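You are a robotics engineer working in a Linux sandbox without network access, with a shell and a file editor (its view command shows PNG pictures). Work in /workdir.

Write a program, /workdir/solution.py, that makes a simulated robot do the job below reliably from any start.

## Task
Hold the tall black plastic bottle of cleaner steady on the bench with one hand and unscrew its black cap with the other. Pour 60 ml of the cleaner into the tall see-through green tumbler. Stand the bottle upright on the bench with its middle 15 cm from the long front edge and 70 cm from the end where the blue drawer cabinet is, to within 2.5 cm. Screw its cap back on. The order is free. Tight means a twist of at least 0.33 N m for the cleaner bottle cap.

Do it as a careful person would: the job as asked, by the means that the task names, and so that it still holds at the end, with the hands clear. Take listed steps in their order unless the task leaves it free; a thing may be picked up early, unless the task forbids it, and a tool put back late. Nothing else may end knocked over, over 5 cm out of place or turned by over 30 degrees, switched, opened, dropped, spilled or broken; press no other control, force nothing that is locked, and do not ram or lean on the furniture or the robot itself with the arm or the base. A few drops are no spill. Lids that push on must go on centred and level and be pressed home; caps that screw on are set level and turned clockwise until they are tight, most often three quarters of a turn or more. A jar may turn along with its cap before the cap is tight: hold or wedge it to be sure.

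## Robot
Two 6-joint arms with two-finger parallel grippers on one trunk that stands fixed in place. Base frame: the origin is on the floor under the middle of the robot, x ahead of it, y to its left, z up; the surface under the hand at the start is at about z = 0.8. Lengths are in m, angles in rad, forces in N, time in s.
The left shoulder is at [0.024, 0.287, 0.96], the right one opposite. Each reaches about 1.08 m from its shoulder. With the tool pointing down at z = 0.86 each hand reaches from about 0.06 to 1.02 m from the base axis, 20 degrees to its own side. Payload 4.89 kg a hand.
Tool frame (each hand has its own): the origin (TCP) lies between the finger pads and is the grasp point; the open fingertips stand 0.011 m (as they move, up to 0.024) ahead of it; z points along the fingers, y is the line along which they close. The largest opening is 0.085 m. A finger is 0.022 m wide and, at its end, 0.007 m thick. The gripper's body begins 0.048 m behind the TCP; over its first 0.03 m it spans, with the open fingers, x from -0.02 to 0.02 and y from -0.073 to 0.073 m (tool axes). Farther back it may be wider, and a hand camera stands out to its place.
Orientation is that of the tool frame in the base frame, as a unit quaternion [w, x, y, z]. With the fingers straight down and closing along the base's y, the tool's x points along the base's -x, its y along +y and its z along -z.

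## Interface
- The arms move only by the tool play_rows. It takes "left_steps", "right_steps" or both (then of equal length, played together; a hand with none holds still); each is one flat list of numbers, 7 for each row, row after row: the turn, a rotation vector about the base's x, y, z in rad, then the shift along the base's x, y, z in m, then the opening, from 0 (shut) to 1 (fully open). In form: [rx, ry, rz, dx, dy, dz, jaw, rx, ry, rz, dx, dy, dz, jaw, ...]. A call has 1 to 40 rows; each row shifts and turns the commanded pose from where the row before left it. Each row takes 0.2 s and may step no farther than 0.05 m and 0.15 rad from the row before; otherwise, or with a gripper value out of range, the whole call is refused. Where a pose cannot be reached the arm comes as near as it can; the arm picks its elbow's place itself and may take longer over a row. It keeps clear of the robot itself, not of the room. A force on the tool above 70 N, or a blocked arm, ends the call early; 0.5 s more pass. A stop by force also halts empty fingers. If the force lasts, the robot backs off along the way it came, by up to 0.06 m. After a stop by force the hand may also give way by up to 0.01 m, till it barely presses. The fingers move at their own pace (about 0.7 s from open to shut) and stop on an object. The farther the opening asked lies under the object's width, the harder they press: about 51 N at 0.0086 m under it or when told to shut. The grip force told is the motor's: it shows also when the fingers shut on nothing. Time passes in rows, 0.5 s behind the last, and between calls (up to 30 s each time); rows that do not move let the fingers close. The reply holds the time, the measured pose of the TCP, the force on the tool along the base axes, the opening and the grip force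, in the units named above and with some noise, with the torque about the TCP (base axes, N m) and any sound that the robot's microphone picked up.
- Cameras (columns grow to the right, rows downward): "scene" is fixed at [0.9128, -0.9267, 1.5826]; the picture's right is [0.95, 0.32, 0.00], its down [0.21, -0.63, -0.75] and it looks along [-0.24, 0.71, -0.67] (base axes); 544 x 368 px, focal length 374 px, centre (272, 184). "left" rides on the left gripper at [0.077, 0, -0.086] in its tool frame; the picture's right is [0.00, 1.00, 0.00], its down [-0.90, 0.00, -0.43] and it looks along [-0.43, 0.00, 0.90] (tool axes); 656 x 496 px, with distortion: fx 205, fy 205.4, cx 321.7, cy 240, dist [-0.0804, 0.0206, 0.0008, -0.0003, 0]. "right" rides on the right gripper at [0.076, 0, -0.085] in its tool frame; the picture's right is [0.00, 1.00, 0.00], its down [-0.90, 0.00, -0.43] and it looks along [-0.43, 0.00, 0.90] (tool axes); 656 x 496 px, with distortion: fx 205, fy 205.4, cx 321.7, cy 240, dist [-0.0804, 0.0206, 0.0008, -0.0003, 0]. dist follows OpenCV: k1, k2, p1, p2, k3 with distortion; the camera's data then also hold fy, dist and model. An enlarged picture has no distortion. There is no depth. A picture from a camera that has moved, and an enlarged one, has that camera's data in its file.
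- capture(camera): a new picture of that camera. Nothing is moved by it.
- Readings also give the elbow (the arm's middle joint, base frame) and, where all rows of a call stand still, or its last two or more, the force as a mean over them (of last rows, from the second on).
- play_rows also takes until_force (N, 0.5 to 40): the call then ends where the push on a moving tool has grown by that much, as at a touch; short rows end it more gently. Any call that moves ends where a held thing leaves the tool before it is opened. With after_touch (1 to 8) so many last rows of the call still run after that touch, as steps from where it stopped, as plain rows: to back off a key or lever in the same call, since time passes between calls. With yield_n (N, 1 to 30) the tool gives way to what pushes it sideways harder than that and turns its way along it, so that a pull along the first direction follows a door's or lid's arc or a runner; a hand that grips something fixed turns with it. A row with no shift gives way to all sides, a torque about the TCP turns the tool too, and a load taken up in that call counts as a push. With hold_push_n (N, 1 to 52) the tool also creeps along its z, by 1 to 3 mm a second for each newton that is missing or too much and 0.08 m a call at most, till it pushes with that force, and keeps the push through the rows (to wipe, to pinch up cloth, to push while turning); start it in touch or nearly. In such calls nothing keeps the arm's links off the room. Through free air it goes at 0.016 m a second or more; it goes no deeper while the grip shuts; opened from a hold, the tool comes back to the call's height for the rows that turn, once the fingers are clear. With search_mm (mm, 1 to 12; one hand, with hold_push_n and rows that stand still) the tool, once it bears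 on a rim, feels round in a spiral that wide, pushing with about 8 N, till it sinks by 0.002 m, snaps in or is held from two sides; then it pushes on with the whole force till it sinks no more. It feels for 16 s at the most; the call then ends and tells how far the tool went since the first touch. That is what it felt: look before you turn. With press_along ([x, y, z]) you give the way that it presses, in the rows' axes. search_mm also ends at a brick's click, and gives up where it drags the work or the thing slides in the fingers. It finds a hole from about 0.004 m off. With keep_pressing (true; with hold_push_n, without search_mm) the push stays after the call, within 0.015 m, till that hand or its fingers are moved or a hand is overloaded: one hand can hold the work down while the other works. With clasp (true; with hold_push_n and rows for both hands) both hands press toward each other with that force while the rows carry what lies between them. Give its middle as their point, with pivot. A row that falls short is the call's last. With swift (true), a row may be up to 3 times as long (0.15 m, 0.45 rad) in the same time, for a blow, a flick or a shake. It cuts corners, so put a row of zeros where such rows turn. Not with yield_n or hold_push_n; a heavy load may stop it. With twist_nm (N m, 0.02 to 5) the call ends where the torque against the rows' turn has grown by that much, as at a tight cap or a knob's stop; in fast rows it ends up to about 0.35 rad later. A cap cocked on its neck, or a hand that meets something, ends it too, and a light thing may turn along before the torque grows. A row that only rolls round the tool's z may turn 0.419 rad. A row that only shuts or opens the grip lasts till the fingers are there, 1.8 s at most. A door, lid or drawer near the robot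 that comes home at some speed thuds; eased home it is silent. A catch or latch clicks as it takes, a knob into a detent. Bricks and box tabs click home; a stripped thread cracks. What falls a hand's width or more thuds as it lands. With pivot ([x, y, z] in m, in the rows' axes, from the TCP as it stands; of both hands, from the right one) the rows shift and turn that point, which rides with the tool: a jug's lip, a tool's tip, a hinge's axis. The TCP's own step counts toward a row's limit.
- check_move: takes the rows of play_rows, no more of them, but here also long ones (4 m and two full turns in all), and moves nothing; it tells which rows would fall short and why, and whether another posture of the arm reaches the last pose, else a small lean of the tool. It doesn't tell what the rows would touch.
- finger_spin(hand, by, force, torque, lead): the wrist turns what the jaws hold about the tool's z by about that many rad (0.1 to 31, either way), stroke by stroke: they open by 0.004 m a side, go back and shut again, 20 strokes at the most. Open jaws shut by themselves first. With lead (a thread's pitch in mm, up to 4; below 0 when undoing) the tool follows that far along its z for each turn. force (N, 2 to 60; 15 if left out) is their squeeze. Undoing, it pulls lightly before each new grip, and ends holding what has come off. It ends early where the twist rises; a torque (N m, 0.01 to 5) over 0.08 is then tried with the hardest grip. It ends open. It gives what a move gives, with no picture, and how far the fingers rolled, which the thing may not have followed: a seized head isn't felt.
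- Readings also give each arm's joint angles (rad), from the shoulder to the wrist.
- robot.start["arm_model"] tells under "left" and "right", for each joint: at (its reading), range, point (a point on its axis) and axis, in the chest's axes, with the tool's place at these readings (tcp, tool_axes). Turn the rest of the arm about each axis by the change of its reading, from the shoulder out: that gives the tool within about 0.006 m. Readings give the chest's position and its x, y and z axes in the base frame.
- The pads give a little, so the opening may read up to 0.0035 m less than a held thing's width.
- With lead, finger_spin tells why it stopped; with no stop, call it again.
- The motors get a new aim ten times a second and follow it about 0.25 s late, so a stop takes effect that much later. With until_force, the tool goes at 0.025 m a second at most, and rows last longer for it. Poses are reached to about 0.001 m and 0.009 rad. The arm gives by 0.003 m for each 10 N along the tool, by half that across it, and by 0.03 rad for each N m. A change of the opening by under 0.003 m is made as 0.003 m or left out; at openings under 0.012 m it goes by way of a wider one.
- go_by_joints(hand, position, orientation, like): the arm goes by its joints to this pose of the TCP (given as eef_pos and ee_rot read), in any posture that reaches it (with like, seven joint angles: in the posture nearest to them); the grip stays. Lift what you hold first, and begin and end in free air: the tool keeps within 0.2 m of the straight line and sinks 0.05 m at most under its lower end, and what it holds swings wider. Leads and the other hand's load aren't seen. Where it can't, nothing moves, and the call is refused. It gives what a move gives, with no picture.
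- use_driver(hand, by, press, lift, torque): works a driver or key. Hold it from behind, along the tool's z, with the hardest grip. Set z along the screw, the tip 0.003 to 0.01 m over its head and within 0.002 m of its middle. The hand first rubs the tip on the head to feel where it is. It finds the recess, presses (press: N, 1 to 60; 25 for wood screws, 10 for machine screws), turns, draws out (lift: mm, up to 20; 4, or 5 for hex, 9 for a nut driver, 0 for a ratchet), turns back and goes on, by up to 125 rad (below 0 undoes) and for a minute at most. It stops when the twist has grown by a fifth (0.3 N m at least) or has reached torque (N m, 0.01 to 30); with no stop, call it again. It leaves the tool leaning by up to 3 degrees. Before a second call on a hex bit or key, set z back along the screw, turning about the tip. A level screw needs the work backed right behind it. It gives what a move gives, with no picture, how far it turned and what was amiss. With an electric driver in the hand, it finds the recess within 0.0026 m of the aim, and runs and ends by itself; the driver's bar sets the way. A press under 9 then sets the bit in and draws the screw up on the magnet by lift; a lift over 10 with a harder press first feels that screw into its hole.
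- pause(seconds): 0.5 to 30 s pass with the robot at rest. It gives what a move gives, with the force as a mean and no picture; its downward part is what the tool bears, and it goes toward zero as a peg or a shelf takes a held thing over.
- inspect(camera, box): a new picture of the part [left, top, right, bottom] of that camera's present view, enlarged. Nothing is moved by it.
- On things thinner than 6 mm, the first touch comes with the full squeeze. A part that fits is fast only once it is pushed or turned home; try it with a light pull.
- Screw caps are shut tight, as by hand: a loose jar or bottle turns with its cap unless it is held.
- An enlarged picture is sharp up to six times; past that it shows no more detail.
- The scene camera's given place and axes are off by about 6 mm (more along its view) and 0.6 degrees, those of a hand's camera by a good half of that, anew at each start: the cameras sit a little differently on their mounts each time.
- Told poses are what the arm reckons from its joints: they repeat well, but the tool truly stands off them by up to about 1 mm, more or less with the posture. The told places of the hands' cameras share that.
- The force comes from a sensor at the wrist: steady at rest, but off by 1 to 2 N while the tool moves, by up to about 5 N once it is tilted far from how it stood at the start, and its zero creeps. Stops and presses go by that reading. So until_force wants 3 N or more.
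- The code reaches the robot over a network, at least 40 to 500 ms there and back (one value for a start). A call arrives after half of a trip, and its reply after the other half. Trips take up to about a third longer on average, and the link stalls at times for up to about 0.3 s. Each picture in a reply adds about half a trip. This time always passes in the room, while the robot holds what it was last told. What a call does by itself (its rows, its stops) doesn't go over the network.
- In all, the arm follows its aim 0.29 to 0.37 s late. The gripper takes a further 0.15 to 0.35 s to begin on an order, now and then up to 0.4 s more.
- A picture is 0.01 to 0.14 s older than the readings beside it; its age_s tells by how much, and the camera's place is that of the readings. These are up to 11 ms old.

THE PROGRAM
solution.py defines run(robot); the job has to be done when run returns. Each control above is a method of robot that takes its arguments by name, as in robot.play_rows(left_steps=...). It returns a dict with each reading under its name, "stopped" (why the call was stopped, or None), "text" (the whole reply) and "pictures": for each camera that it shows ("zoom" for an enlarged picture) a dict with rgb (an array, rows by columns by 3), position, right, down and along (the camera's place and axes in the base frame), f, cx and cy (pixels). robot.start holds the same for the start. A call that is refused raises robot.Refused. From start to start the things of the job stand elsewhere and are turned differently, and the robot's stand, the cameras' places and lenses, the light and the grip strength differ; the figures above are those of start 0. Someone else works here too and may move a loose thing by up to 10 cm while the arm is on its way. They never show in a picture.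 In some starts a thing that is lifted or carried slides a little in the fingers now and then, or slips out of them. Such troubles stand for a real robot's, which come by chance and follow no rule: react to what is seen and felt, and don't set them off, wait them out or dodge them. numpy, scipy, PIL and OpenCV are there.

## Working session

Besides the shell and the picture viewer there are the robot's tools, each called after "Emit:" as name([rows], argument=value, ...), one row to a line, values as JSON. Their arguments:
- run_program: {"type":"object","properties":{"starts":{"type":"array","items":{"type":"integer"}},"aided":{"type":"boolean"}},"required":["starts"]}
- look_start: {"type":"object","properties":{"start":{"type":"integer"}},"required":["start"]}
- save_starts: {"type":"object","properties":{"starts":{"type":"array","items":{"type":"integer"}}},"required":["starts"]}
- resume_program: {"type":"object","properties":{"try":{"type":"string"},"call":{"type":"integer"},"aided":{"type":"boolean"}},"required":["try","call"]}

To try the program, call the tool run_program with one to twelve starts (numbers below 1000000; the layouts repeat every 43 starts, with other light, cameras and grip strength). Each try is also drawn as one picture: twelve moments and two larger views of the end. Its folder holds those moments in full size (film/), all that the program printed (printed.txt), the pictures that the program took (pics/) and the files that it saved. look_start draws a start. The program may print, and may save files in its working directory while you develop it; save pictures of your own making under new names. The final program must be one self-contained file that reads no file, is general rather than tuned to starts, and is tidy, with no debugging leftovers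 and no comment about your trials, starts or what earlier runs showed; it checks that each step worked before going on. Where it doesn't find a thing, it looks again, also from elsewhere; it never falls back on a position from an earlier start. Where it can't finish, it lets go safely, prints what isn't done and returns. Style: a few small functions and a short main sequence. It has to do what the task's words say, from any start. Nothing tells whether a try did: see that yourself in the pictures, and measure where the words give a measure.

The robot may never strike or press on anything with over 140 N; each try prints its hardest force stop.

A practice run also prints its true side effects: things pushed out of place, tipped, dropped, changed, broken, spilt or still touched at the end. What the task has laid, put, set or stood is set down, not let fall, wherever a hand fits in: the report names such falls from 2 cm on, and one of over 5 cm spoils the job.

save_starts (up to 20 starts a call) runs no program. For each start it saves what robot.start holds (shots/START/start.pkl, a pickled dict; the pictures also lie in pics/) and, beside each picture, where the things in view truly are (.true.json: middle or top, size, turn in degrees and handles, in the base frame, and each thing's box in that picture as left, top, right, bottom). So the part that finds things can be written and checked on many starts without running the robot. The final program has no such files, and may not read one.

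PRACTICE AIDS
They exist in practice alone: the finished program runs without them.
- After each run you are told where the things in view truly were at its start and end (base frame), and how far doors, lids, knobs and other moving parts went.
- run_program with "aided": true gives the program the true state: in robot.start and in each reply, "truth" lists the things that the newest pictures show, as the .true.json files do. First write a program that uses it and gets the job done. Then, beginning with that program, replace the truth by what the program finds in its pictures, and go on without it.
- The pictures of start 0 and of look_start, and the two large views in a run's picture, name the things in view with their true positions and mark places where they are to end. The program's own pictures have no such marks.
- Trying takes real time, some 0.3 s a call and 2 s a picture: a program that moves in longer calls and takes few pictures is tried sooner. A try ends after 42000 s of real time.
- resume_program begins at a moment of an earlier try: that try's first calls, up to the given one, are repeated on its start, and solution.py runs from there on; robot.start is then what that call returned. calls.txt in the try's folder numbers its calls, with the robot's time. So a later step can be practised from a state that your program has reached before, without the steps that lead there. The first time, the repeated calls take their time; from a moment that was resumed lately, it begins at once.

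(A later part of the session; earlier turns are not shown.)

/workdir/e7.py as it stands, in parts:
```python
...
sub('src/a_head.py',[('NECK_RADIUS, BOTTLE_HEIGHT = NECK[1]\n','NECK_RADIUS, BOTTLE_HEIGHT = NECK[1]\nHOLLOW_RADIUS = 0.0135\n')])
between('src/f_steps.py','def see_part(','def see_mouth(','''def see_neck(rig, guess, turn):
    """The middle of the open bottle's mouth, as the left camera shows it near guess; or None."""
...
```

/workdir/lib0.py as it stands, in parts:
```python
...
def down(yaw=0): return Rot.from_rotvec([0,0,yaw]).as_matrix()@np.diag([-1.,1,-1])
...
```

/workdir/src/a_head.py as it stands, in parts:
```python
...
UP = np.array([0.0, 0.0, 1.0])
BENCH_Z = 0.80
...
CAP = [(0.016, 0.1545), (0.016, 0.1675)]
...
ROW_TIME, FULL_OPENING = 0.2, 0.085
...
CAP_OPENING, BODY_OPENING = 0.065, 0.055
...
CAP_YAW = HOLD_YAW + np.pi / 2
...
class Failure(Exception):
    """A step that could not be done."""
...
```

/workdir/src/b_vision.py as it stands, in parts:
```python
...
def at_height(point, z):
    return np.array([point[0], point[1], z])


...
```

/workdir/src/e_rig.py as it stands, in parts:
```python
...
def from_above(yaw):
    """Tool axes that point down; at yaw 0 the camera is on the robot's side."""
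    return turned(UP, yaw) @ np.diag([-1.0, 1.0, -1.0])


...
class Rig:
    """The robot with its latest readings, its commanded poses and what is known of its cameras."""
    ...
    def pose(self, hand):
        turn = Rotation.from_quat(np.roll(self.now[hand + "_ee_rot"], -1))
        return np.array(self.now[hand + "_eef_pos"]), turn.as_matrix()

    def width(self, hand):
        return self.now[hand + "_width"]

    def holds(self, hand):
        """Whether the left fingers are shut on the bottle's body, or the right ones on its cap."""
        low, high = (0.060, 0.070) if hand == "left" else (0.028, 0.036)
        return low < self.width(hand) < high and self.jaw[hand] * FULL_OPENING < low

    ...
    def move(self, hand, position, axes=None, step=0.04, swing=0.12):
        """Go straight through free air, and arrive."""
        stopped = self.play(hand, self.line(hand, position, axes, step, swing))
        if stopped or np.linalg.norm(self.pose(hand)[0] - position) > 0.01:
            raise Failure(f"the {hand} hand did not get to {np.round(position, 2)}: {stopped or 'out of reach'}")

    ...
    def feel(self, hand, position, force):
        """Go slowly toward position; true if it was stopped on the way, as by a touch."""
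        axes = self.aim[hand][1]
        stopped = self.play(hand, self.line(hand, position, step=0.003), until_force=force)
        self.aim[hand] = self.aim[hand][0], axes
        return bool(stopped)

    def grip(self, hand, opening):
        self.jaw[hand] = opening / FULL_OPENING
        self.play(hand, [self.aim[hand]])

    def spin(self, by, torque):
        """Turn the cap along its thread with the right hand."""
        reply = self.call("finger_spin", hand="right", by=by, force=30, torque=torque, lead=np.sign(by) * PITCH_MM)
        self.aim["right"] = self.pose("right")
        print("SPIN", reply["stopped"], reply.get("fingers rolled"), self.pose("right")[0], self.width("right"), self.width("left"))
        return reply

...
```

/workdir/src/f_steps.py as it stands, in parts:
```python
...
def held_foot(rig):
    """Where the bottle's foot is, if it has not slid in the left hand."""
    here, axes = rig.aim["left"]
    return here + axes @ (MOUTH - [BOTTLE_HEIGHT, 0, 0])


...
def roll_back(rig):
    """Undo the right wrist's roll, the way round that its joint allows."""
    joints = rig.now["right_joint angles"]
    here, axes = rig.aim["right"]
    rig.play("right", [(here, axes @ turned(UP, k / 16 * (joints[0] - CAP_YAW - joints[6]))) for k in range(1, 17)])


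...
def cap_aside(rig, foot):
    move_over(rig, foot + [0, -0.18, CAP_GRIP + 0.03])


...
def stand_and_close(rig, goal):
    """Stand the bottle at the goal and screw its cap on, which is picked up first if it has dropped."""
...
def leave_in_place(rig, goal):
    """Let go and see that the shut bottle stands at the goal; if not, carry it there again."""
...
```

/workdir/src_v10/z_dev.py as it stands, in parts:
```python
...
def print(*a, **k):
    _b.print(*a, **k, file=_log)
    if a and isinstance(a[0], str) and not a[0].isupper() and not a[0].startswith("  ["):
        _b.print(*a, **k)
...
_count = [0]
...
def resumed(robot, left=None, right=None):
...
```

View /workdir/runs/067_start309/film.png

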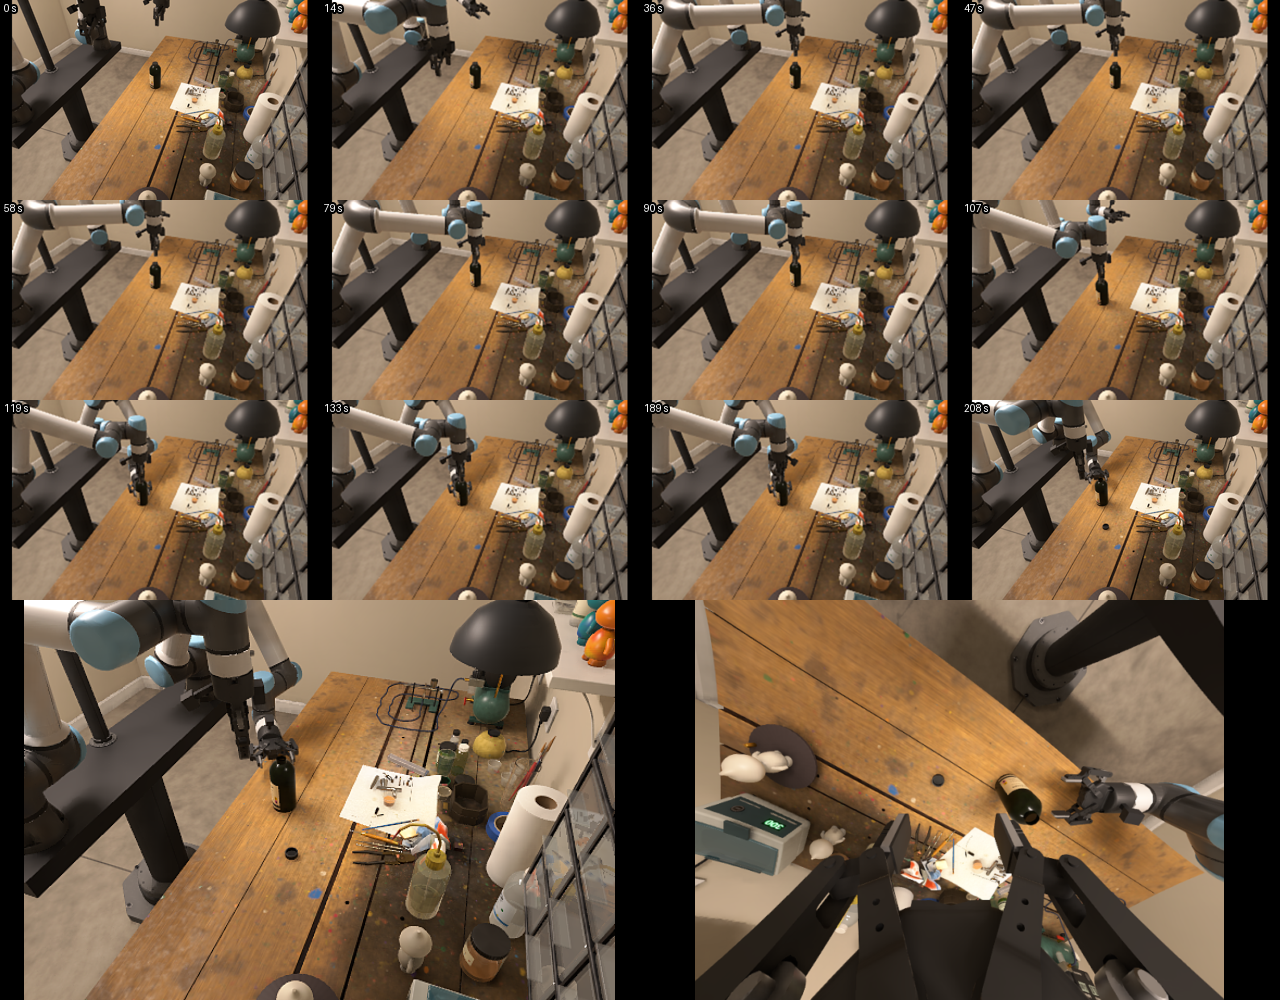

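```bash
cd /workdir; sed -n 385,870p solution.py
```

```text
    first, last = tilt_for(volume, BRISK_HEAD), tilt_for(volume - wanted, BRISK_HEAD)
    ramp = max(round(SLOSH_TIME / ROW_TIME), int((last + 0.02 - rest) / 0.14) + 1)
    hold = next((rows for rows in range(1, 24) if outflow(volume, dip(0, rows)) >= wanted), 24)
    return dip(solve(lambda extra: outflow(volume, dip(extra, hold)), wanted, -0.08, 0.02), hold)


def lip_height(tilt):
    """How far over the rim the lip has to be for the bottle's shoulder to clear it."""
    down = np.linspace(0, 0.06, 61)
    out = bottle_radius(BOTTLE_HEIGHT - down) - NECK_RADIUS
    back, drop = down * np.sin(tilt) - out * np.cos(tilt), down * np.cos(tilt) + out * np.sin(tilt)
    return drop[back < RIM_RADIUS - LIP_BACK + 0.003].max() + 0.005


# ---------------------------------------------------------------- the robot

def turned(axis, angle):
    return Rotation.from_rotvec(angle * np.asarray(axis, float)).as_matrix()


def from_above(yaw):
    """Tool axes that point down; at yaw 0 the camera is on the robot's side."""
    return turned(UP, yaw) @ np.diag([-1.0, 1.0, -1.0])


def from_side(yaw, pitch=0.0, tilt=0.0):
    """Tool axes that point toward yaw, camera on top; tilt tips a held bottle to the left."""
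    level = np.array([[0.0, 0.0, 1.0], [0.0, -1.0, 0.0], [1.0, 0.0, 0.0]])
    return turned(UP, yaw) @ turned([0, 1, 0], pitch) @ level @ turned(UP, -tilt)


class Rig:
    """The robot with its latest readings, its commanded poses and what is known of its cameras."""

    def __init__(self, robot):
        self.robot, self.now, hands = robot, robot.start, ("left", "right")
        self.aim = {hand: self.pose(hand) for hand in hands}
        self.jaw = {hand: min(1.0, self.width(hand) / FULL_OPENING) for hand in hands}
        self.lens = {hand: (robot.start["pictures"][hand], *self.pose(hand)) for hand in hands}
        self.camera_error = {hand: np.zeros(3) for hand in hands}

    def call(self, name, **arguments):
        reply = getattr(self.robot, name)(**arguments)
        self.now = {**self.now, **reply}
        return reply

    def pose(self, hand):
        turn = Rotation.from_quat(np.roll(self.now[hand + "_ee_rot"], -1))
        return np.array(self.now[hand + "_eef_pos"]), turn.as_matrix()

    def width(self, hand):
        return self.now[hand + "_width"]

    def holds(self, hand):
        """Whether the left fingers are shut on the bottle's body, or the right ones on its cap."""
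        low, high = (0.060, 0.070) if hand == "left" else (0.028, 0.036)
        return low < self.width(hand) < high and self.jaw[hand] * FULL_OPENING < low

    def play(self, hand, poses, **options):
        """Go through (position, axes) poses, one a row. Returns why it stopped, or None."""
        rows = [[*Rotation.from_matrix(b[1] @ a[1].T).as_rotvec(), *(b[0] - a[0]), self.jaw[hand]]
                for a, b in zip([self.aim[hand], *poses], poses)]
        for first in range(0, len(rows), 40):
            steps = np.ravel(rows[first:first + 40]).tolist()
            stopped = self.call("play_rows", **{hand + "_steps": steps}, **options)["stopped"]
            if stopped:
                break
        self.aim[hand] = self.pose(hand) if stopped or "hold_push_n" in options else poses[-1]
        if stopped and "left the tool" in stopped:
            raise Slip(f"the {hand} hand lost its hold")
        return stopped

    def line(self, hand, position, axes=None, step=0.04, swing=0.12):
        """The poses of a straight way from where the hand is."""
        here, now = self.aim[hand]
        turn = np.zeros(3) if axes is None else Rotation.from_matrix(axes @ now.T).as_rotvec()
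        count = int(max(np.linalg.norm(position - here) / step, np.linalg.norm(turn) / swing)) + 1
        return [(here + k / count * (position - here), turned(turn, k / count) @ now) for k in range(1, count + 1)]

    def move(self, hand, position, axes=None, step=0.04, swing=0.12):
        """Go straight through free air, and arrive."""
        stopped = self.play(hand, self.line(hand, position, axes, step, swing))
        if stopped or np.linalg.norm(self.pose(hand)[0] - position) > 0.01:
            raise Failure(f"the {hand} hand did not get to {np.round(position, 2)}: {stopped or 'out of reach'}")

    def shift(self, hand, by, step=0.02):
        self.move(hand, self.aim[hand][0] + by, step=step)

    def feel(self, hand, position, force):
        """Go slowly toward position; true if it was stopped on the way, as by a touch."""
        axes = self.aim[hand][1]
        stopped = self.play(hand, self.line(hand, position, step=0.003), until_force=force)
        self.aim[hand] = self.aim[hand][0], axes
        return bool(stopped)

    def grip(self, hand, opening):
        self.jaw[hand] = opening / FULL_OPENING
        self.play(hand, [self.aim[hand]])

    def spin(self, by, torque):
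        """Turn the cap along its thread with the right hand."""
        reply = self.call("finger_spin", hand="right", by=by, force=30, torque=torque, lead=np.sign(by) * PITCH_MM)
        self.aim["right"] = self.pose("right")
        return reply

    def load(self, hand):
        """The weight on the hand in grams, averaged over many small moves, since each leaves another error."""
        forces = []
        for k in range(24):
            self.shift(hand, 0.004 * (-1) ** k * UP)
            forces.append(-self.now[hand + "_ft_force"][2])
        return np.mean(forces) / 9.81 * 1000

    def look(self, hand, points=None):
        """A picture from the hand's camera: whole, or enlarged to just hold these points."""
        here, axes = self.pose(hand)
        lens, then, axes_then = self.lens[hand]
        pixels = np.array([np.nan]) if points is None else project(lens, (points - here) @ axes @ axes_then.T + then)
        if np.isfinite(pixels).any():
            size = np.array(lens["rgb"].shape[1::-1])
            low, high = np.clip(np.nanmin(pixels, 0), 0, size), np.clip(np.nanmax(pixels, 0), 0, size)
            half = size * max(((high - low) / size).max(), 1 / 6) / 2
            middle = np.clip((low + high) / 2, half, size - half)
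            box = [int(edge) for edge in (*(middle - half), *(middle + half))]
            pic = self.call("inspect", camera=hand, box=box)["pictures"]["zoom"]
        else:
            pic = self.call("capture", camera=hand)["pictures"][hand]
        return {**pic, "position": pic["position"] - axes @ self.camera_error[hand]}


# ---------------------------------------------------------------- finding things

def find_goal(rig):
    """Measure the bench's front edge and cabinet end from above its corner; returns the bottle's place."""
    rough = [front_edge(rig.robot.start["pictures"][hand]) for hand in ("left", "right")]
    x, y = np.mean([edge[1] for edge in rough if edge] or [0.35]) + 0.14, -0.6
    for _ in range(6):
        rig.move("right", np.array([x, y, 1.12]), from_above(0))
        pic = rig.look("right")
        front = front_edge(pic)
        end = front and end_edge(pic, front)
        if not end:
            x, y = x + (0 if front else 0.04), max(y - 0.12, -0.9)
            continue
        corner = np.linalg.solve([front[0], end[0]], [front[1], end[1]])
        if abs(y - corner[1] - 0.1) < 0.07:
            rig.move("right", np.array([x, min(y + 0.55, -0.25), 1.12]))
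            front = front_edge(rig.look("right")) or front
            return at_height(np.linalg.solve([front[0], end[0]], [front[1] + FROM_FRONT, end[1] + FROM_END]), BENCH_Z)
        x, y = corner + [0.14, 0.1]
    raise Failure("the bench's corner was not found")


def search_tumbler(rig, views, middle, reach):
    """Look round middle from one pose of the left hand after another; returns the middle of the tumbler's rim."""
    for position, axes in views:
        rig.move("left", position, axes, step=0.02, swing=0.06)
        for spot in spot_rims(rig.look("left", drum(middle, reach)), middle, reach, 4):
            pic = rig.look("left", drum(spot, 0.045, 0.07))
            rim, score = fit_rim(pic, spot, 0.012)
            if score > 0.45 and greenness(pic, rim) > 0.01:
                return rim
    raise Failure("the tumbler was not found")


def find_tumbler(rig, goal):
    """Turn the left hand to its sideways posture and search the back of the bench with it."""
    views = [(np.array([0.62, y, 1.15]), from_side(yaw, 0.35)) for y, yaw in ((0.32, -0.4), (0.2, -0.1), (0.25, -0.8))]
    rig.call("go_by_joints", hand="left", position=views[0][0].tolist(), like=[-0.2, 0, 0, 2.0, 0.3, -1.1, 0],
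             orientation=np.roll(Rotation.from_matrix(views[0][1]).as_quat(), 1).tolist())
    rig.aim["left"] = views[0]
    rim = search_tumbler(rig, views, at_height(goal + [0.4, 0.25, 0], BENCH_Z + RIM_HEIGHT), 0.24)
    rig.move("left", np.array([0.6, 0.42, 1.1]), from_side(-0.2))
    return rim


def find_bottle(rig, shape):
    """The foot of the SHUT or OPEN bottle, on which two pictures from above agree."""
    pics = []
    for x, y in ((0.5, -0.25), (0.5, -0.05), (0.6, -0.2), (0.45, 0.05), (0.55, -0.35)):
        rig.move("right", np.array([x, y, 1.17]), from_above(0))
        pics = pics[-1:] + [rig.look("right")]
        for spot in spot_bottle(pics) if len(pics) == 2 else []:
            (other, first), (foot, second) = (fit_standing(pic, shape, spot, 0.03) for pic in pics)
            if first + second > 0.85 and np.linalg.norm(foot - other) < 0.015:
                return foot
    raise Failure("the bottle was not found standing")


def find_cap(rig, goal):
    """The foot of the loose cap on the bare front of the bench, on which two pictures from above agree."""
    for aside in (-0.1, -0.3, 0.05, -0.45):
        middle = goal + aside * np.array([0, 1, 0])
        move_over(rig, middle + LOOK_HEIGHT * UP)
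        spot, first = fit_standing(rig.look("right"), LOOSE_CAP, middle, 0.14)
        move_over(rig, spot + 0.2 * UP)
        foot, second = fit_standing(rig.look("right"), LOOSE_CAP, spot, 0.03)
        if min(first, second) > 0.28 and np.linalg.norm(foot - spot) < 0.008:
            return foot
    raise Failure("the cap was not found on the bench")


def see_bottle(rig, shape, guess):
    """The standing bottle's foot, as the right camera shows it near guess; or None."""
    foot, score = fit_standing(rig.look("right"), shape, guess, 0.03)
    return foot if score > 0.21 else None


def see_mouth(rig):
    """The middle of the held bottle's mouth in the left tool's axes."""
    for _ in range(2):
        here, axes = rig.pose("left")
        guess = here + axes @ MOUTH
        mouth, score = fit_neck(rig.look("left", drum(guess, 0.035, 0.035, 0.035)), guess, axes[:, [1, 2, 0]])
        if score > 0.45 and (guess - mouth) @ axes[:, 0] < 0.02 and rig.holds("left"):
            return (mouth - here) @ axes
        rig.shift("left", 0.02 * UP)
    raise Slip("the bottle's neck is not where it should be in the left hand")


# ---------------------------------------------------------------- bringing the bottle

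def centre_over_bottle(rig, foot):
    """Look down on the bottle from two sides, which also gives the right camera's own error. Returns its foot."""
    sides = from_above(CAP_YAW - 2.4), from_above(CAP_YAW)
    for _ in range(5):
        seen = []
        for axes in sides:
            rig.move("right", foot + LOOK_HEIGHT * UP, axes, swing=0.14)
            seen.append(see_bottle(rig, SHUT, foot))
        if seen[0] is None or seen[1] is None:
            foot = find_bottle(rig, SHUT)
            continue
        error = np.append(np.linalg.solve((sides[0] - sides[1])[:2, :2], (seen[0] - seen[1])[:2]), 0)
        if np.linalg.norm(error) < 0.012 and np.linalg.norm(seen[1] - foot) < 0.025:
            rig.camera_error["right"] += error
            return seen[1] - sides[1] @ error
        foot = seen[1]
    raise Failure("the bottle's place could not be measured")


def take_by_cap(rig, foot):
    """Come down over the standing bottle and close the right hand on its cap; false if it is not there."""
    for height in (0.205, CAP_GRIP):
        touched = rig.feel("right", foot + height * UP, 4)
        seen = see_bottle(rig, SHUT, foot)
        if touched or seen is None or np.linalg.norm(seen - foot) > 0.008:
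            return False
    rig.grip("right", 0)
    return rig.holds("right")


def bring_bottle(rig, goal):
    """Carry the shut bottle by its cap to the goal and hand it to the left hand. Returns about how much it holds.

    The force sensor's zero creeps, so the empty hand is weighed both before and after.
    """
    for _ in range(5):
        rig.grip("right", CAP_OPENING)
        rig.move("right", at_height(rig.aim["right"][0], BENCH_Z + 0.32), step=0.012)
        foot = centre_over_bottle(rig, find_bottle(rig, SHUT))
        tare = rig.load("right")
        if not take_by_cap(rig, foot):
            continue
        try:
            rig.shift("right", 0.016 * UP, step=0.006)
            filled = rig.load("right") - EMPTY_GRAMS
            rig.move("right", goal + (CAP_GRIP + 0.016) * UP, step=0.015)
            rig.feel("right", goal + (CAP_GRIP - 0.012) * UP, 5)
            rig.move("left", body_grip(goal, 0.13)[0] + [0.05, 0.05, 0.12], from_side(HOLD_YAW))
            if rig.holds("right") and filled - tare > AMOUNT and take_by_body(rig, SHUT, goal, 0.02):
                rig.grip("right", 0.048)
                rig.shift("right", 0.01 * UP)
                return filled - (tare + rig.load("right")) / 2
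        except Slip as slip:
            print(f"Taking the bottle again: {slip}.")
    raise Failure("the bottle could not be carried to its place")


# ---------------------------------------------------------------- holding it

def body_grip(foot, back=0.0):
    """The left hand's pose on the standing bottle's body, or so far back from it."""
    axes = from_side(HOLD_YAW)
    return foot + BOTTLE_HEIGHT * UP - axes @ (MOUTH + [0, 0, back]), axes


def upright(rig):
    """Whether the left hand is turned so that a bottle in it is upright."""
    return rig.aim["left"][1][2, 0] > 0.99


def look_down(rig, shape, guess):
    """The foot of the bottle, seen from straight above; it is looked for near guess first."""
    for _ in range(5):
        move_over(rig, guess + LOOK_HEIGHT * UP)
        foot = see_bottle(rig, shape, guess)
        if foot is not None and np.linalg.norm(foot - guess) < 0.015:
            return foot
        guess = find_bottle(rig, shape) if foot is None else foot
    raise Failure("the bottle's place could not be measured")


def let_off(rig, hand):
    """Open the hand and draw it back."""
    rig.grip(hand, CAP_OPENING if hand == "right" else FULL_OPENING)
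    rig.shift(hand, -0.12 * rig.aim[hand][1][:, 2], step=0.015)


def take_by_body(rig, shape, foot, within):
    """Close the left hand round the bottle, if the right camera still shows it that near foot; true if it holds."""
    rig.move("left", *body_grip(foot, 0.12), step=0.03)
    rig.move("left", *body_grip(foot, 0.07), step=0.02)
    seen = see_bottle(rig, shape, foot)
    if seen is not None and np.linalg.norm(seen - foot) < within:
        rig.move("left", *body_grip(foot), step=0.005)
        rig.grip("left", BODY_OPENING)
        if rig.holds("left"):
            return True
        rig.grip("left", FULL_OPENING)
    rig.move("left", *body_grip(foot, 0.12), step=0.015)
    return False


def take_standing(rig, foot):
    """Take the open bottle that stands near foot with the left hand, guided by the right camera."""
    for _ in range(4):
        foot = look_down(rig, OPEN, foot)
        if take_by_body(rig, OPEN, foot, 0.005):
            return
    raise Failure("the left hand could not take the bottle")


def held_foot(rig):
    """Where the bottle's foot is, if it has not slid in the left hand."""
    here, axes = rig.aim["left"]
    return here + axes @ (MOUTH - [BOTTLE_HEIGHT, 0, 0])


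def lift_bottle(rig, height):
    rig.move("left", at_height(rig.aim["left"][0], height), step=0.008)


def carry_bottle(rig, foot):
    """Carry the open bottle to over foot; along the bench's bare front it is kept low, where it cannot fall far."""
    height = LOW_Z if upright(rig) and rig.aim["left"][0][2] < LOW_Z + 0.03 else CARRY_Z
    grip, axes = body_grip(foot)
    lift_bottle(rig, height)
    rig.move("left", at_height(grip, height), axes, step=0.015, swing=0.05)


def stand_down(rig, foot):
    """Stand the bottle at foot if it is still held; let go and take it afresh, so that it is flat on the bench."""
    try:
        if rig.holds("left"):
            cap_aside(rig, foot)
            carry_bottle(rig, foot)
            rig.feel("left", body_grip(foot)[0] - 0.02 * UP, 6)
    except Slip as slip:
        print(f"Taking the bottle again: {slip}.")
    if not upright(rig):
        raise Failure("the bottle has fallen out of the hand")
    foot = at_height(held_foot(rig), BENCH_Z)
    let_off(rig, "left")
    take_standing(rig, foot)


def stand_bottle(rig, goal):
    """Get the open bottle to stand at the goal, with the left hand on it."""
    for _ in range(5):
        if rig.holds("left") and np.linalg.norm(held_foot(rig) - goal) < 0.01:
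            return
        stand_down(rig, goal)
    raise Failure("the bottle could not be stood at its place")


# ---------------------------------------------------------------- the cap

def roll_back(rig):
    """Undo the right wrist's roll, the way round that its joint allows."""
    joints = rig.now["right_joint angles"]
    here, axes = rig.aim["right"]
    rig.play("right", [(here, axes @ turned(UP, k / 16 * (joints[0] - CAP_YAW - joints[6]))) for k in range(1, 17)])


def spin_off(rig, seat):
    """Unscrew the cap and lift it clear of the neck."""
    for _ in range(3):
        rig.spin(-12, 1.5)
        if abs(rig.width("right") - 2 * CAP[0][0]) < 0.004:
            rig.jaw["right"] = 0.0
            rig.move("right", seat + 0.03 * UP, step=0.008)
            roll_back(rig)
            return
    raise Failure("the cap does not come off")


def move_over(rig, position):
    """Move the right hand, fingers down. If the cap drops out of it on the way, it goes on empty."""
    try:
        rig.move("right", position, from_above(CAP_YAW), step=0.02)
    except Slip as slip:
        print(f"The cap has to be picked up: {slip}.")
        rig.move("right", position, from_above(CAP_YAW), step=0.02)


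def cap_aside(rig, foot):
    move_over(rig, foot + [0, -0.18, CAP_GRIP + 0.03])


def unscrew(rig, foot):
    """Take the cap off the bottle that the left hand holds, and keep it aside."""
    rig.move("right", foot + CAP_GRIP * UP, step=0.004)
    spin_off(rig, foot + CAP_GRIP * UP)
    cap_aside(rig, foot)


def fetch_cap(rig, goal):
    """Pick the cap up from the bench, with the bottle out of the way."""
    if upright(rig) and rig.holds("left"):
        cap_aside(rig, goal)
        carry_bottle(rig, goal + [0.08, 0.32, 0])
    for _ in range(4):
        rig.grip("right", CAP_OPENING)
        foot = find_cap(rig, goal)
        move_over(rig, foot + 0.05 * UP)
        if not rig.feel("right", foot + LOOSE_CAP_GRIP * UP, 4):
            rig.grip("right", 0)
        move_over(rig, foot + (CAP_GRIP + 0.03) * UP)
        cap_aside(rig, goal)
        if rig.holds("right"):
            return
    raise Failure("the cap could not be picked up")


def roll_cap(rig, middle):
    """Pinch the cap by its faces with the left hand, roll it half a turn about middle and take it back."""
    grip = middle + (CAP_GRIP - np.mean(CAP, 0)[1]) * UP
    rig.move("right", grip, from_above(HOLD_YAW + np.pi), step=0.02)
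    rig.move("left", middle, step=0.01)
    rig.grip("left", 0)
    let_off(rig, "right")
    for tilt in (0, np.pi / 2):
        rig.move("left", middle, from_side(HOLD_YAW, tilt=tilt))
    rig.move("right", grip, step=0.01)
    rig.grip("right", 0)


def turn_cap_over(rig):
    """Leave the bottle standing while both hands turn the cap over."""
    foot = held_foot(rig)
    middle = foot + [0.1, 0.2, 0.19]
    apart = middle - 0.1 * from_side(HOLD_YAW)[:, 2]
    let_off(rig, "left")
    rig.move("left", apart, from_side(HOLD_YAW, tilt=-np.pi / 2), step=0.02)
    rig.grip("left", 0.045)
    try:
        roll_cap(rig, middle)
    except Slip as slip:
        print(f"The cap has to be picked up: {slip}.")
    rig.grip("left", 0.045)
    rig.move("left", apart, step=0.01)
    cap_aside(rig, foot)
    rig.move("left", apart, from_side(HOLD_YAW))
    rig.grip("left", FULL_OPENING)
    take_standing(rig, foot)


def held_sideways(rig):
    """Whether the cap, eased off a little, meets the neck when it is moved to either side."""
    here, axes = rig.pose("right")
    pushes = []
    for side in (0, 0.005, -0.005):
        rig.move("right", here + 0.002 * UP + side * axes[:, 0], step=0.003)
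        pushes.append(rig.now["right_ft_force"] @ axes[:, 0])
    rig.move("right", here, step=0.003)
    return pushes[2] - pushes[1] > 4.5


def seat_cap(rig, seat):
    """Set the cap on the neck by feel, from one start after another; true once it is on."""
    for offset in (0, *circle(0.004, 4)):
        rig.move("right", seat + offset + 0.025 * UP, from_above(CAP_YAW), step=0.008)
        rig.play("right", [rig.aim["right"]] * 12, hold_push_n=6, search_mm=7)
        if held_sideways(rig):
            return True
```

```bash
cd /workdir; awk 'NR>=140' runs/067_start308/calls.txt | tr '\n' ';' | sed 's/ s play_rows//g'; echo; cat src/z_dev.py; cat exp.sh; grep -h "left the tool" runs/*/log.txt | cut -c1-330 | head -40
```

```text
140 233.0;141 237.4;142 241.1 s pause;143 244.3;144 248.0 s pause;145 248.1 s inspect;146 249.3;147 252.3;148 258.7;149 267.6;150 269.2;151 271.8;152 273.6;153 275.2;154 275.4 s capture;155 276.5;156 277.9;157 278.1 s capture;158 282.0;159 284.2;160 287.0;161 288.4;162 293.8;163 295.5;164 297.3;165 297.5 s capture;166 299.1;167 299.3 s capture;168 301.8;169 304.4;170 306.2;171 308.9;172 310.9;173 311.8;174 313.6;175 315.4;176 315.6 s capture;177 317.8;178 318.0 s capture;179 320.5;180 323.1;181 325.4;182 327.0;183 329.0;184 330.0;185 331.8;186 333.5;187 333.7 s capture;188 335.9;189 336.0 s capture;190 338.6;191 341.2;192 343.0;193 345.8;194 346.9;195 347.9;196 348.9;197 354.1;198 356.6;199 358.2;200 360.8;201 363.6;202 363.8 s capture;203 364.9;204 366.3;205 366.5 s capture;206 370.5;207 372.6;208 374.8;209 381.1;210 382.1;211 383.3;212 384.9;213 386.1;214 387.5;215 388.4;216 427.4 s finger_spin;217 428.8;218 429.8;219 432.4;220 433.8;221 436.3;222 437.7;223 437.9 s capture;224 439.9;


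# ---- development logging
np.set_printoptions(precision=4, suppress=True, linewidth=200)
import pickle as _pickle, builtins as _b
_log = open("log.txt", "a", buffering=1)
def print(*a, **k):
    _b.print(*a, **k, file=_log)
    if a and isinstance(a[0], str) and not a[0].isupper() and not a[0].startswith("  ["):
        _b.print(*a, **k)
_call = Rig.call
_count = [0]
def _logged(self, name, **arguments):
    reply = _call(self, name, **arguments)
    _count[0] += 1
    if reply.get("stopped"):
        print(f"  [{_count[0]} t={self.now.get('time_s')} {name} stopped: {reply['stopped']}]")
    if "sound" in reply.get("text", "") or "heard" in reply.get("text", ""):
        print(f"  [{_count[0]} SOUND", [l for l in reply["text"].splitlines() if "sound" in l or "heard" in l])
    for cam, pic in (reply.get("pictures") or {}).items():
        things = {t["name"][-7:]: (t["centre"], t["tilt"]) for t in reply.get("truth", []) if t["name"] in ("cleaner bottle", "cleaner bottle cap", "rinse tumbler")}
        _pickle.dump((pic, {k: v for k, v in self.now.items() if k != "pictures"}), open(f"p{_count[0]}.pkl", "wb"))
        print(f"  [p{_count[0]} t={self.now.get('time_s')} {arguments.get('camera')} {things or ''}]")
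    return reply
Rig.call = _logged
def resumed(robot, left=None, right=None):
    start = dict(robot.start)
    start.update(robot.pause(seconds=0.5))
    start["pictures"] = {h: robot.capture(camera=h)["pictures"][h] for h in ("left", "right")}
    robot.start = start
    rig = Rig(robot)
    if left is not None: rig.jaw["left"] = left
    if right is not None: rig.jaw["right"] = right
    return rig
cd /workdir; cat src/[a-f]_*.py > sol.py; cat sol.py src/z_dev.py $1 > solution.py; python3 -c "import solution"; rm -f log.txt
  [101 t=177.3 play_rows stopped: stopped in row 8 (left hand): the held thing left the tool; the commanded pose is now the measured one]
Not done: the left hand was stopped: stopped in row 8 (left hand): the held thing left the tool; the commanded pose is now the measured one
  [17 t=189.8 play_rows stopped: stopped in row 1 (left hand): the held thing left the tool; the commanded pose is now the measured one]
step 8 [ 0.4807 -0.0513  0.9805] 0.0096 1.7 [-4.2, 0.6, -2.4] ([0.49, -0.066, 0.882], 0) stopped in row 1 (left hand): the held thing left the tool; the commanded pose is now the measured one
  [14 t=143.4 play_rows stopped: stopped in row 13 (left hand): the held thing left the tool; the commanded pose is now the measured one]
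lift stopped in row 13 (left hand): the held thing left the tool; the commanded pose is now the measured one
  [76 t=107.1 play_rows stopped: stopped in row 6 (right hand): the held thing left the tool; the commanded pose is now the measured one]
Taking the bottle again: the right hand did not get to [ 0.49 -0.1   0.99]: stopped in row 6 (right hand): the held thing left the tool; the commanded pose is now the measured one
  [52 t=66.9 play_rows stopped: stopped in row 1 (right hand): the held thing left the tool; the commanded pose is now the measured one]
  [93 t=174.2 play_rows stopped: stopped in row 10 (right hand): the held thing left the tool; the commanded pose is now the measured one]
  [2 t=180.8 play_rows stopped: stopped in row 13 (left hand): the held thing left the tool; the commanded pose is now the measured one]
  [51 t=61.5 play_rows stopped: stopped in row 3 (right hand): the held thing left the tool; the commanded pose is now the measured one]
  [116 t=136.0 play_rows stopped: stopped in row 9 (right hand): the held thing left the tool; the commanded pose is now the measured one]
  [76 t=84.6 play_rows stopped: stopped in row 10 (right hand): the held thing left the tool; the commanded pose is now the measured one]
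  [154 t=219.1 play_rows stopped: stopped in row 10 (right hand): the held thing left the tool; the commanded pose is now the measured one]
  [80 t=87.8 play_rows stopped: stopped in row 8 (right hand): the held thing left the tool; the commanded pose is now the measured one]
  [76 t=104.2 play_rows stopped: stopped in row 11 (right hand): the held thing left the tool; the commanded pose is now the measured one]
  [4 t=173.8 play_rows stopped: stopped in row 8 (right hand): the held thing left the tool; the commanded pose is now the measured one]
  [28 t=130.1 play_rows stopped: stopped in row 1 (right hand): the held thing left the tool; the commanded pose is now the measured one]
  [51 t=67.2 play_rows stopped: stopped in row 3 (right hand): the held thing left the tool; the commanded pose is now the measured one]
```

View /workdir/runs/067_start308/film.png

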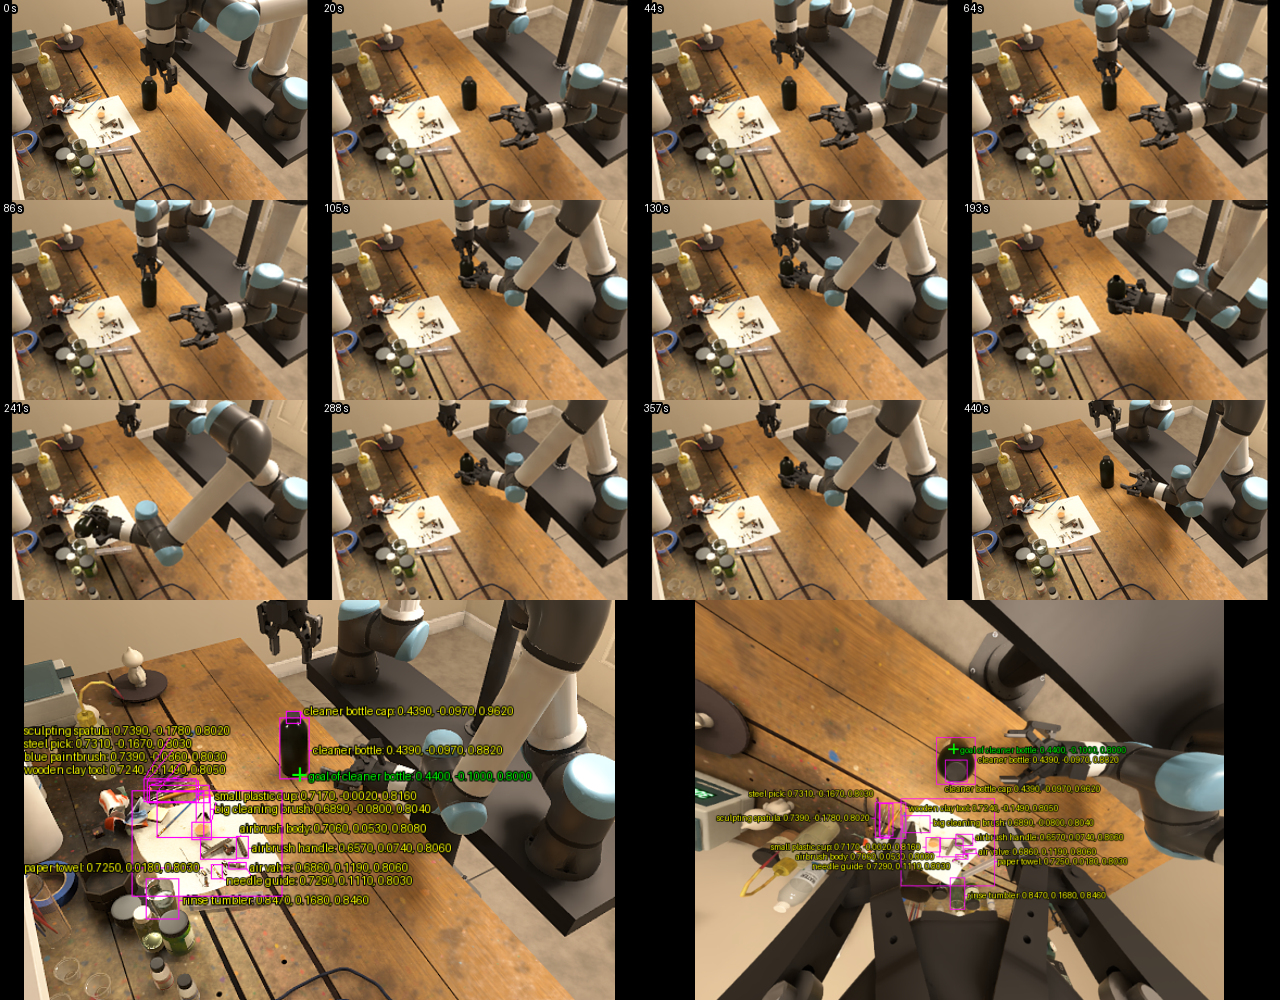

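```bash
cd /workdir; sed -n 1,75p solution.py; cat x91.py; echo ----; cat x90.py; echo ---; cat x18.py
```

```text
"""Unscrew the cleaner bottle, pour 60 ml into the green tumbler, stand the bottle at its place and cap it.

The right hand works from above: it measures the bench, brings the bottle and handles the cap.
The left hand works from the side: it holds the bottle, pours, and reads the level in the tumbler.
Lengths are in m, angles in rad, amounts in ml.
"""
import cv2
import numpy as np
from scipy.ndimage import gaussian_filter, map_coordinates
from scipy.optimize import brentq, minimize
from scipy.spatial.transform import Rotation

# The job.
AMOUNT = 60.0
FROM_FRONT, FROM_END = 0.15, 0.70
TWIST = 0.5

# The things; their shapes are (radius, height over the foot).
UP = np.array([0.0, 0.0, 1.0])
BENCH_Z = 0.80
BODY = [(0.034, 0.0), (0.034, 0.130), (0.0245, 0.146), (0.0123, 0.153)]
NECK = [(0.0123, 0.153), (0.0123, 0.165)]
CAP = [(0.016, 0.1545), (0.016, 0.1675)]
SHUT, OPEN, LOOSE_CAP = BODY + CAP, BODY + NECK, [(0.016, 0.0), (0.016, 0.013)]
NECK_RADIUS, BOTTLE_HEIGHT = NECK[1]
WALL, EMPTY_GRAMS, PITCH_MM = 0.001, 52, 3
TUMBLER_INSIDE = [(0.0168, 0.004), (0.0234, 0.0915)]
RIM_RADIUS, RIM_HEIGHT = 0.02465, 0.0915

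# The grips: heights over the bottle's foot, and the middle of its mouth in the left tool's axes.
ROW_TIME, FULL_OPENING = 0.2, 0.085
CAP_GRIP, LOOSE_CAP_GRIP, BODY_GRIP = 0.177, 0.0245, 0.075
CAP_OPENING, BODY_OPENING = 0.065, 0.055
MOUTH = np.array([BOTTLE_HEIGHT - BODY_GRIP, 0, -0.011])
HOLD_YAW, POUR_YAW = -1.0, -0.8
CAP_YAW = HOLD_YAW + np.pi / 2
LOW_Z, CARRY_Z, LOOK_HEIGHT = BENCH_Z + BODY_GRIP + 0.02, 1.0, 0.25

# The pour: the flow is WEIR * head ** 2, and at a smaller head than BRISK_HEAD it tends to run down the neck.
# Tipping over one period of the liquid's slosh keeps the stream even. The lip is held just short of the rim's middle.
WEIR, BRISK_HEAD, SLOSH_TIME, LIP_BACK = 3.1e5, 0.0065, 0.6, 0.001


class Failure(Exception):
    """A step that could not be done."""


class Slip(Failure):
    """What a hand holds has left it, or slid too far in it."""


# ---------------------------------------------------------------- pictures

def project(pic, points):
    """Pixels (..., 2) of base-frame points; what the lens cannot see gets NaN."""
    rel = np.asarray(points) - pic["position"]
    depth = rel @ pic["along"]
    depth = np.where(depth > 0.01, depth, np.nan)
    x, y = rel @ pic["right"] / depth, rel @ pic["down"] / depth
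    k1, k2, p1, p2, k3 = pic.get("dist", np.zeros(5))
    r2 = x * x + y * y
    gain = np.where(r2 < 6, 1 + r2 * (k1 + r2 * (k2 + r2 * k3)), np.nan)
    u = x * gain + 2 * p1 * x * y + p2 * (r2 + 2 * x * x)
    v = y * gain + 2 * p2 * x * y + p1 * (r2 + 2 * y * y)
    return np.stack([pic["cx"] + pic["f"] * u, pic["cy"] + pic.get("fy", pic["f"]) * v], -1)


def sample(image, pixels):
    """Values of a one-channel image at pixels (..., 2); NaN outside it."""
    pixels = np.nan_to_num(pixels, nan=-9.0)
    return map_coordinates(image, [pixels[..., 1], pixels[..., 0]], order=1, cval=np.nan)


def logs(pic, blur):
    """The smoothed red, green and blue planes on a log scale, where light and colour cast only add."""


def run(robot):
    rig = resumed(robot, left=1.0, right=0.0)
    def rest(tag, s=3):
        rig.call("pause", seconds=s)
        f = np.array([rig.now["right_ft_force"][2], rig.now["left_ft_force"][2]])
        _b.print(tag, round(rig.now["time_s"], 1), f, round(rig.width("right"), 4), round(rig.width("left"), 4))
        return f
    here = rig.aim["right"][0]
    foot = at_height(here, BENCH_Z)
    rest("gripped"); rest("gripped")
    for k in range(4):
        rig.shift("right", 0.005 * UP)
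        b = rest("up")
        rig.grip("right", 0.04)
        a = rest("open")
        _b.print("  release grams", (a - b) * 102)
        rig.shift("right", -0.005 * UP)
        rig.grip("right", 0)
    goal = np.array([0.54, -0.15, BENCH_Z])
    rig.shift("right", 0.016 * UP, step=0.006)
    rig.move("right", goal + (CAP_GRIP + 0.016) * UP, step=0.015)
    rig.move("left", body_grip(goal, 0.13)[0] + [0.05, 0.05, 0.12], from_side(HOLD_YAW))
    up = goal + 0.016 * UP
    rig.move("left", *body_grip(up, 0.12), step=0.03)
    rig.move("left", *body_grip(up, 0.07), step=0.02)
    rig.move("left", *body_grip(up), step=0.005)
    b = rest("right holds")
    for k in range(3):
        rig.grip("left", BODY_OPENING); rig.grip("right", 0.048)
        a = rest("left holds")
        _b.print("  to left grams", (a - b) * 102)
        rig.grip("right", 0); rig.grip("left", FULL_OPENING)
        b = rest("right holds")
        _b.print("  to right grams", (a - b) * 102)
    _b.print(rig.now["text"])
----


def run(robot):
    rig = Rig(robot)
    rig.move("right", np.array([0.55, -0.1, 1.05]), from_above(CAP_YAW))
    rows = []
    for k in range(240):
        rig.shift("right", 0.004 * (-1) ** k * UP)
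        rows.append([rig.now["time_s"], *rig.now["right_ft_force"], *rig.now["left_ft_force"], *rig.now["right_torque"]])
    np.save("series.npy", np.array(rows))
    _b.print("ok")
---
def run(robot):
    rig = resumed(robot, left=BODY_OPENING / FULL_OPENING, right=0.0)
    goal = at_height(held_foot(rig), BENCH_Z)
    for part in (0.25, 0.5, 0.75, 1.0, 1.2):
        abreast = goal + [0.08 * min(part, 1), 0.268 * part, 0]
        carry_bottle(rig, abreast)
        _b.print("mouth", np.round(see_mouth(rig) - MOUTH, 4), rig.now["left_joint angles"])
        rig.feel("left", body_grip(abreast)[0] - 0.02 * UP, 6)
        _b.print(robot.check_move(left_steps=[0, 0, 0, *(-0.12 * rig.aim["left"][1][:, 2]), 1])["text"][:200])
        try:
            stand_down(rig, abreast)
        except Failure as f:
            _b.print("FAIL", f, rig.now["left_joint angles"]); take_standing(rig, abreast)
        cap_aside(rig, goal)
        _b.print("retaken", np.round(held_foot(rig), 3))
    stand_and_close(rig, goal)
    leave_in_place(rig, goal)
```

```bash
cd /workdir; python3 - <<'E'
f='src/f_steps.py'; s=open(f).read()
old=s[s.index('def spin_off(rig, seat):'):s.index('def cap_aside(rig, foot):')]
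print(old)
new='''def lift_cap(rig, seat):
    """Lift the loose cap clear of the neck. If it drops back on the neck, it is taken again."""
    for _ in range(4):
        try:
            rig.move("right", seat + 0.03 * UP, step=0.008)
            return roll_back(rig)
        except Slip as slip:
            print(f"The cap has to be picked up: {slip}.")
        rig.grip("right", CAP_OPENING)
        rig.feel("right", seat + 0.003 * UP, 4)
        rig.grip("right", 0)
        if not rig.holds("right"):
            rig.grip("right", CAP_OPENING)
    raise Failure("the cap keeps slipping")


def spin_off(rig, seat):
    """Unscrew the cap and lift it off."""
    for _ in range(3):
        rig.spin(-12, 1.5)
        if abs(rig.width("right") - 2 * CAP[0][0]) < 0.004:
            rig.jaw["right"] = 0.0
            return lift_cap(rig, seat)
    raise Failure("the cap does not come off")


def move_over(rig, position):
    """Move the right hand, fingers down. If the cap slides out of it on the way, it goes on empty."""
    for _ in range(5):
        try:
            return rig.move("right", position, from_above(CAP_YAW), step=0.02)
        except Slip as slip:
            print(f"The cap has to be picked up: {slip}.")
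    raise Failure("the right hand keeps being stopped")


'''
open(f,'w').write(s.replace(old,new))
E
cat > x20.py <<'E'


def run(robot):
    rig = resumed(robot, left=BODY_OPENING / FULL_OPENING, right=0.0)
    goal = at_height(held_foot(rig), BENCH_Z)
    _play = Rig.play
    def play(self, hand, poses, **o):
        try:
            return _play(self, hand, poses, **o)
        finally:
            if hand == "right":
                print("  [R", _count[0], self.now["time_s"], self.pose("right")[0], self.width("right"), self.now["right_finger_force"], self.now["right_ft_force"], "]")
    Rig.play = play
    cap_aside(rig, goal)
    _b.print(rig.now["text"])
    stand_and_close(rig, goal)
    leave_in_place(rig, goal)
    _b.print("Done")
E
sh exp.sh x20.py
```

```text
def spin_off(rig, seat):
    """Unscrew the cap and lift it clear of the neck."""
    for _ in range(3):
        rig.spin(-12, 1.5)
        if abs(rig.width("right") - 2 * CAP[0][0]) < 0.004:
            rig.jaw["right"] = 0.0
            rig.move("right", seat + 0.03 * UP, step=0.008)
            roll_back(rig)
            return
    raise Failure("the cap does not come off")


def move_over(rig, position):
    """Move the right hand, fingers down. If the cap drops out of it on the way, it goes on empty."""
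    try:
        rig.move("right", position, from_above(CAP_YAW), step=0.02)
    except Slip as slip:
        print(f"The cap has to be picked up: {slip}.")
        rig.move("right", position, from_above(CAP_YAW), step=0.02)
```

Emit:
resume_program(try="067_start309", call=113)

```text
start 309: the program ran to its end; ended at 327 s after 49 calls; force stops 0; side effects: none; picture: runs/068_start309/film.png
truly, at the start (base frame, m): cleaner bottle middle [0.655, 0.065, 0.882], turned 33.0 degrees; rinse tumbler middle [1.047, 0.168, 0.846], turned -90.0 degrees; front bench strip top [0.63, 0.0, 0.8], turned -90.0 degrees; cleaner bottle cap middle [0.655, 0.065, 0.962], turned 33.0 degrees; airbrush handle middle [0.857, 0.074, 0.806], turned -6.0 degrees; air valve middle [0.886, 0.119, 0.806], turned 51.0 degrees
truly, at the end (base frame, m): cleaner bottle middle [0.632, -0.108, 0.882], turned 28.0 degrees; rinse tumbler middle [1.047, 0.168, 0.846], turned -90.0 degrees; front bench strip top [0.63, 0.0, 0.8], turned -90.0 degrees; cleaner bottle cap middle [0.632, -0.108, 0.962], turned 16.0 degrees; airbrush handle middle [0.857, 0.074, 0.806], turned -6.0 degrees; big cleaning brush middle [0.889, -0.08, 0.804], turned -4.0 degrees; small cleaning brush middle [0.874, -0.067, 0.803], turned -51.0 degrees; airbrush body middle [0.906, 0.053, 0.808], turned 101.0 degrees; air valve middle [0.886, 0.119, 0.806], turned 51.0 degrees; small plastic cup middle [0.917, -0.002, 0.816], turned -90.0 degrees; paper towel middle [0.925, 0.018, 0.803], its own corners [[0.8, 0.156, 0.8], [0.797, -0.098, 0.8], [1.049, -0.127, 0.8], [1.044, 0.14, 0.833]], 100% lying open; wooden clay tool middle [0.924, -0.149, 0.805], turned -94.0 degrees;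 needle guide middle [0.929, 0.111, 0.803], turned -174.0 degrees; blue paintbrush middle [0.939, -0.086, 0.803], turned -58.0 degrees; steel pick middle [0.931, -0.167, 0.803], turned -85.0 degrees; sculpting spatula middle [0.939, -0.178, 0.802], turned -84.0 degrees
truly, parts that move: turntable plate turns from 0 (shut) to 360 (open) degrees: 0 at the start, 0 to 0 on the way, 0 at the end; pliers handle turns from 0 (shut) to 28 (open) degrees: -0 at the start, -0 to -0 on the way, -0 at the end
The cap has to be picked up: the right hand lost its hold.
The cap has to be picked up: the right hand lost its hold.
time_s: 202.0
left_eef_pos: [0.6413, -0.1108, 0.8743]
left_ee_rot: [0.336, 0.626, -0.34, 0.616]
left_ft_force: [-4.6, 4.6, -0.7]
left_torque: [0.07, -0.08, 0.08]
left_width: 0.0652
left_finger_force: 45.0
left_joint angles: [0.386, 0.737, 0.0, 1.691, 0.84, -0.96, -0.01]
left_elbow: [0.322, 0.3061, 1.2751]
right_eef_pos: [0.6345, -0.2806, 1.007]
right_ee_rot: [-0.001, -0.28, 0.96, 0.002]
right_ft_force: [0.3, -0.4, 0.2]
right_torque: [0.06, 0.06, 0.01]
right_width: 0.0
right_finger_force: 38.6
right_joint angles: [0.009, 0.248, 0.0, 1.641, 1.885, 1.567, -0.56]
right_elbow: [0.1639, -0.4119, 1.3721]
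right joints allow a turn about the tool's z of: [3.491, -2.443]
chest position: [-0.0, 0.0, 0.9601]
chest axes: [[1.0, 0.0, 0.0], [0.0, 1.0, 0.0], [0.0, 0.0, 1.0]]
Done
```

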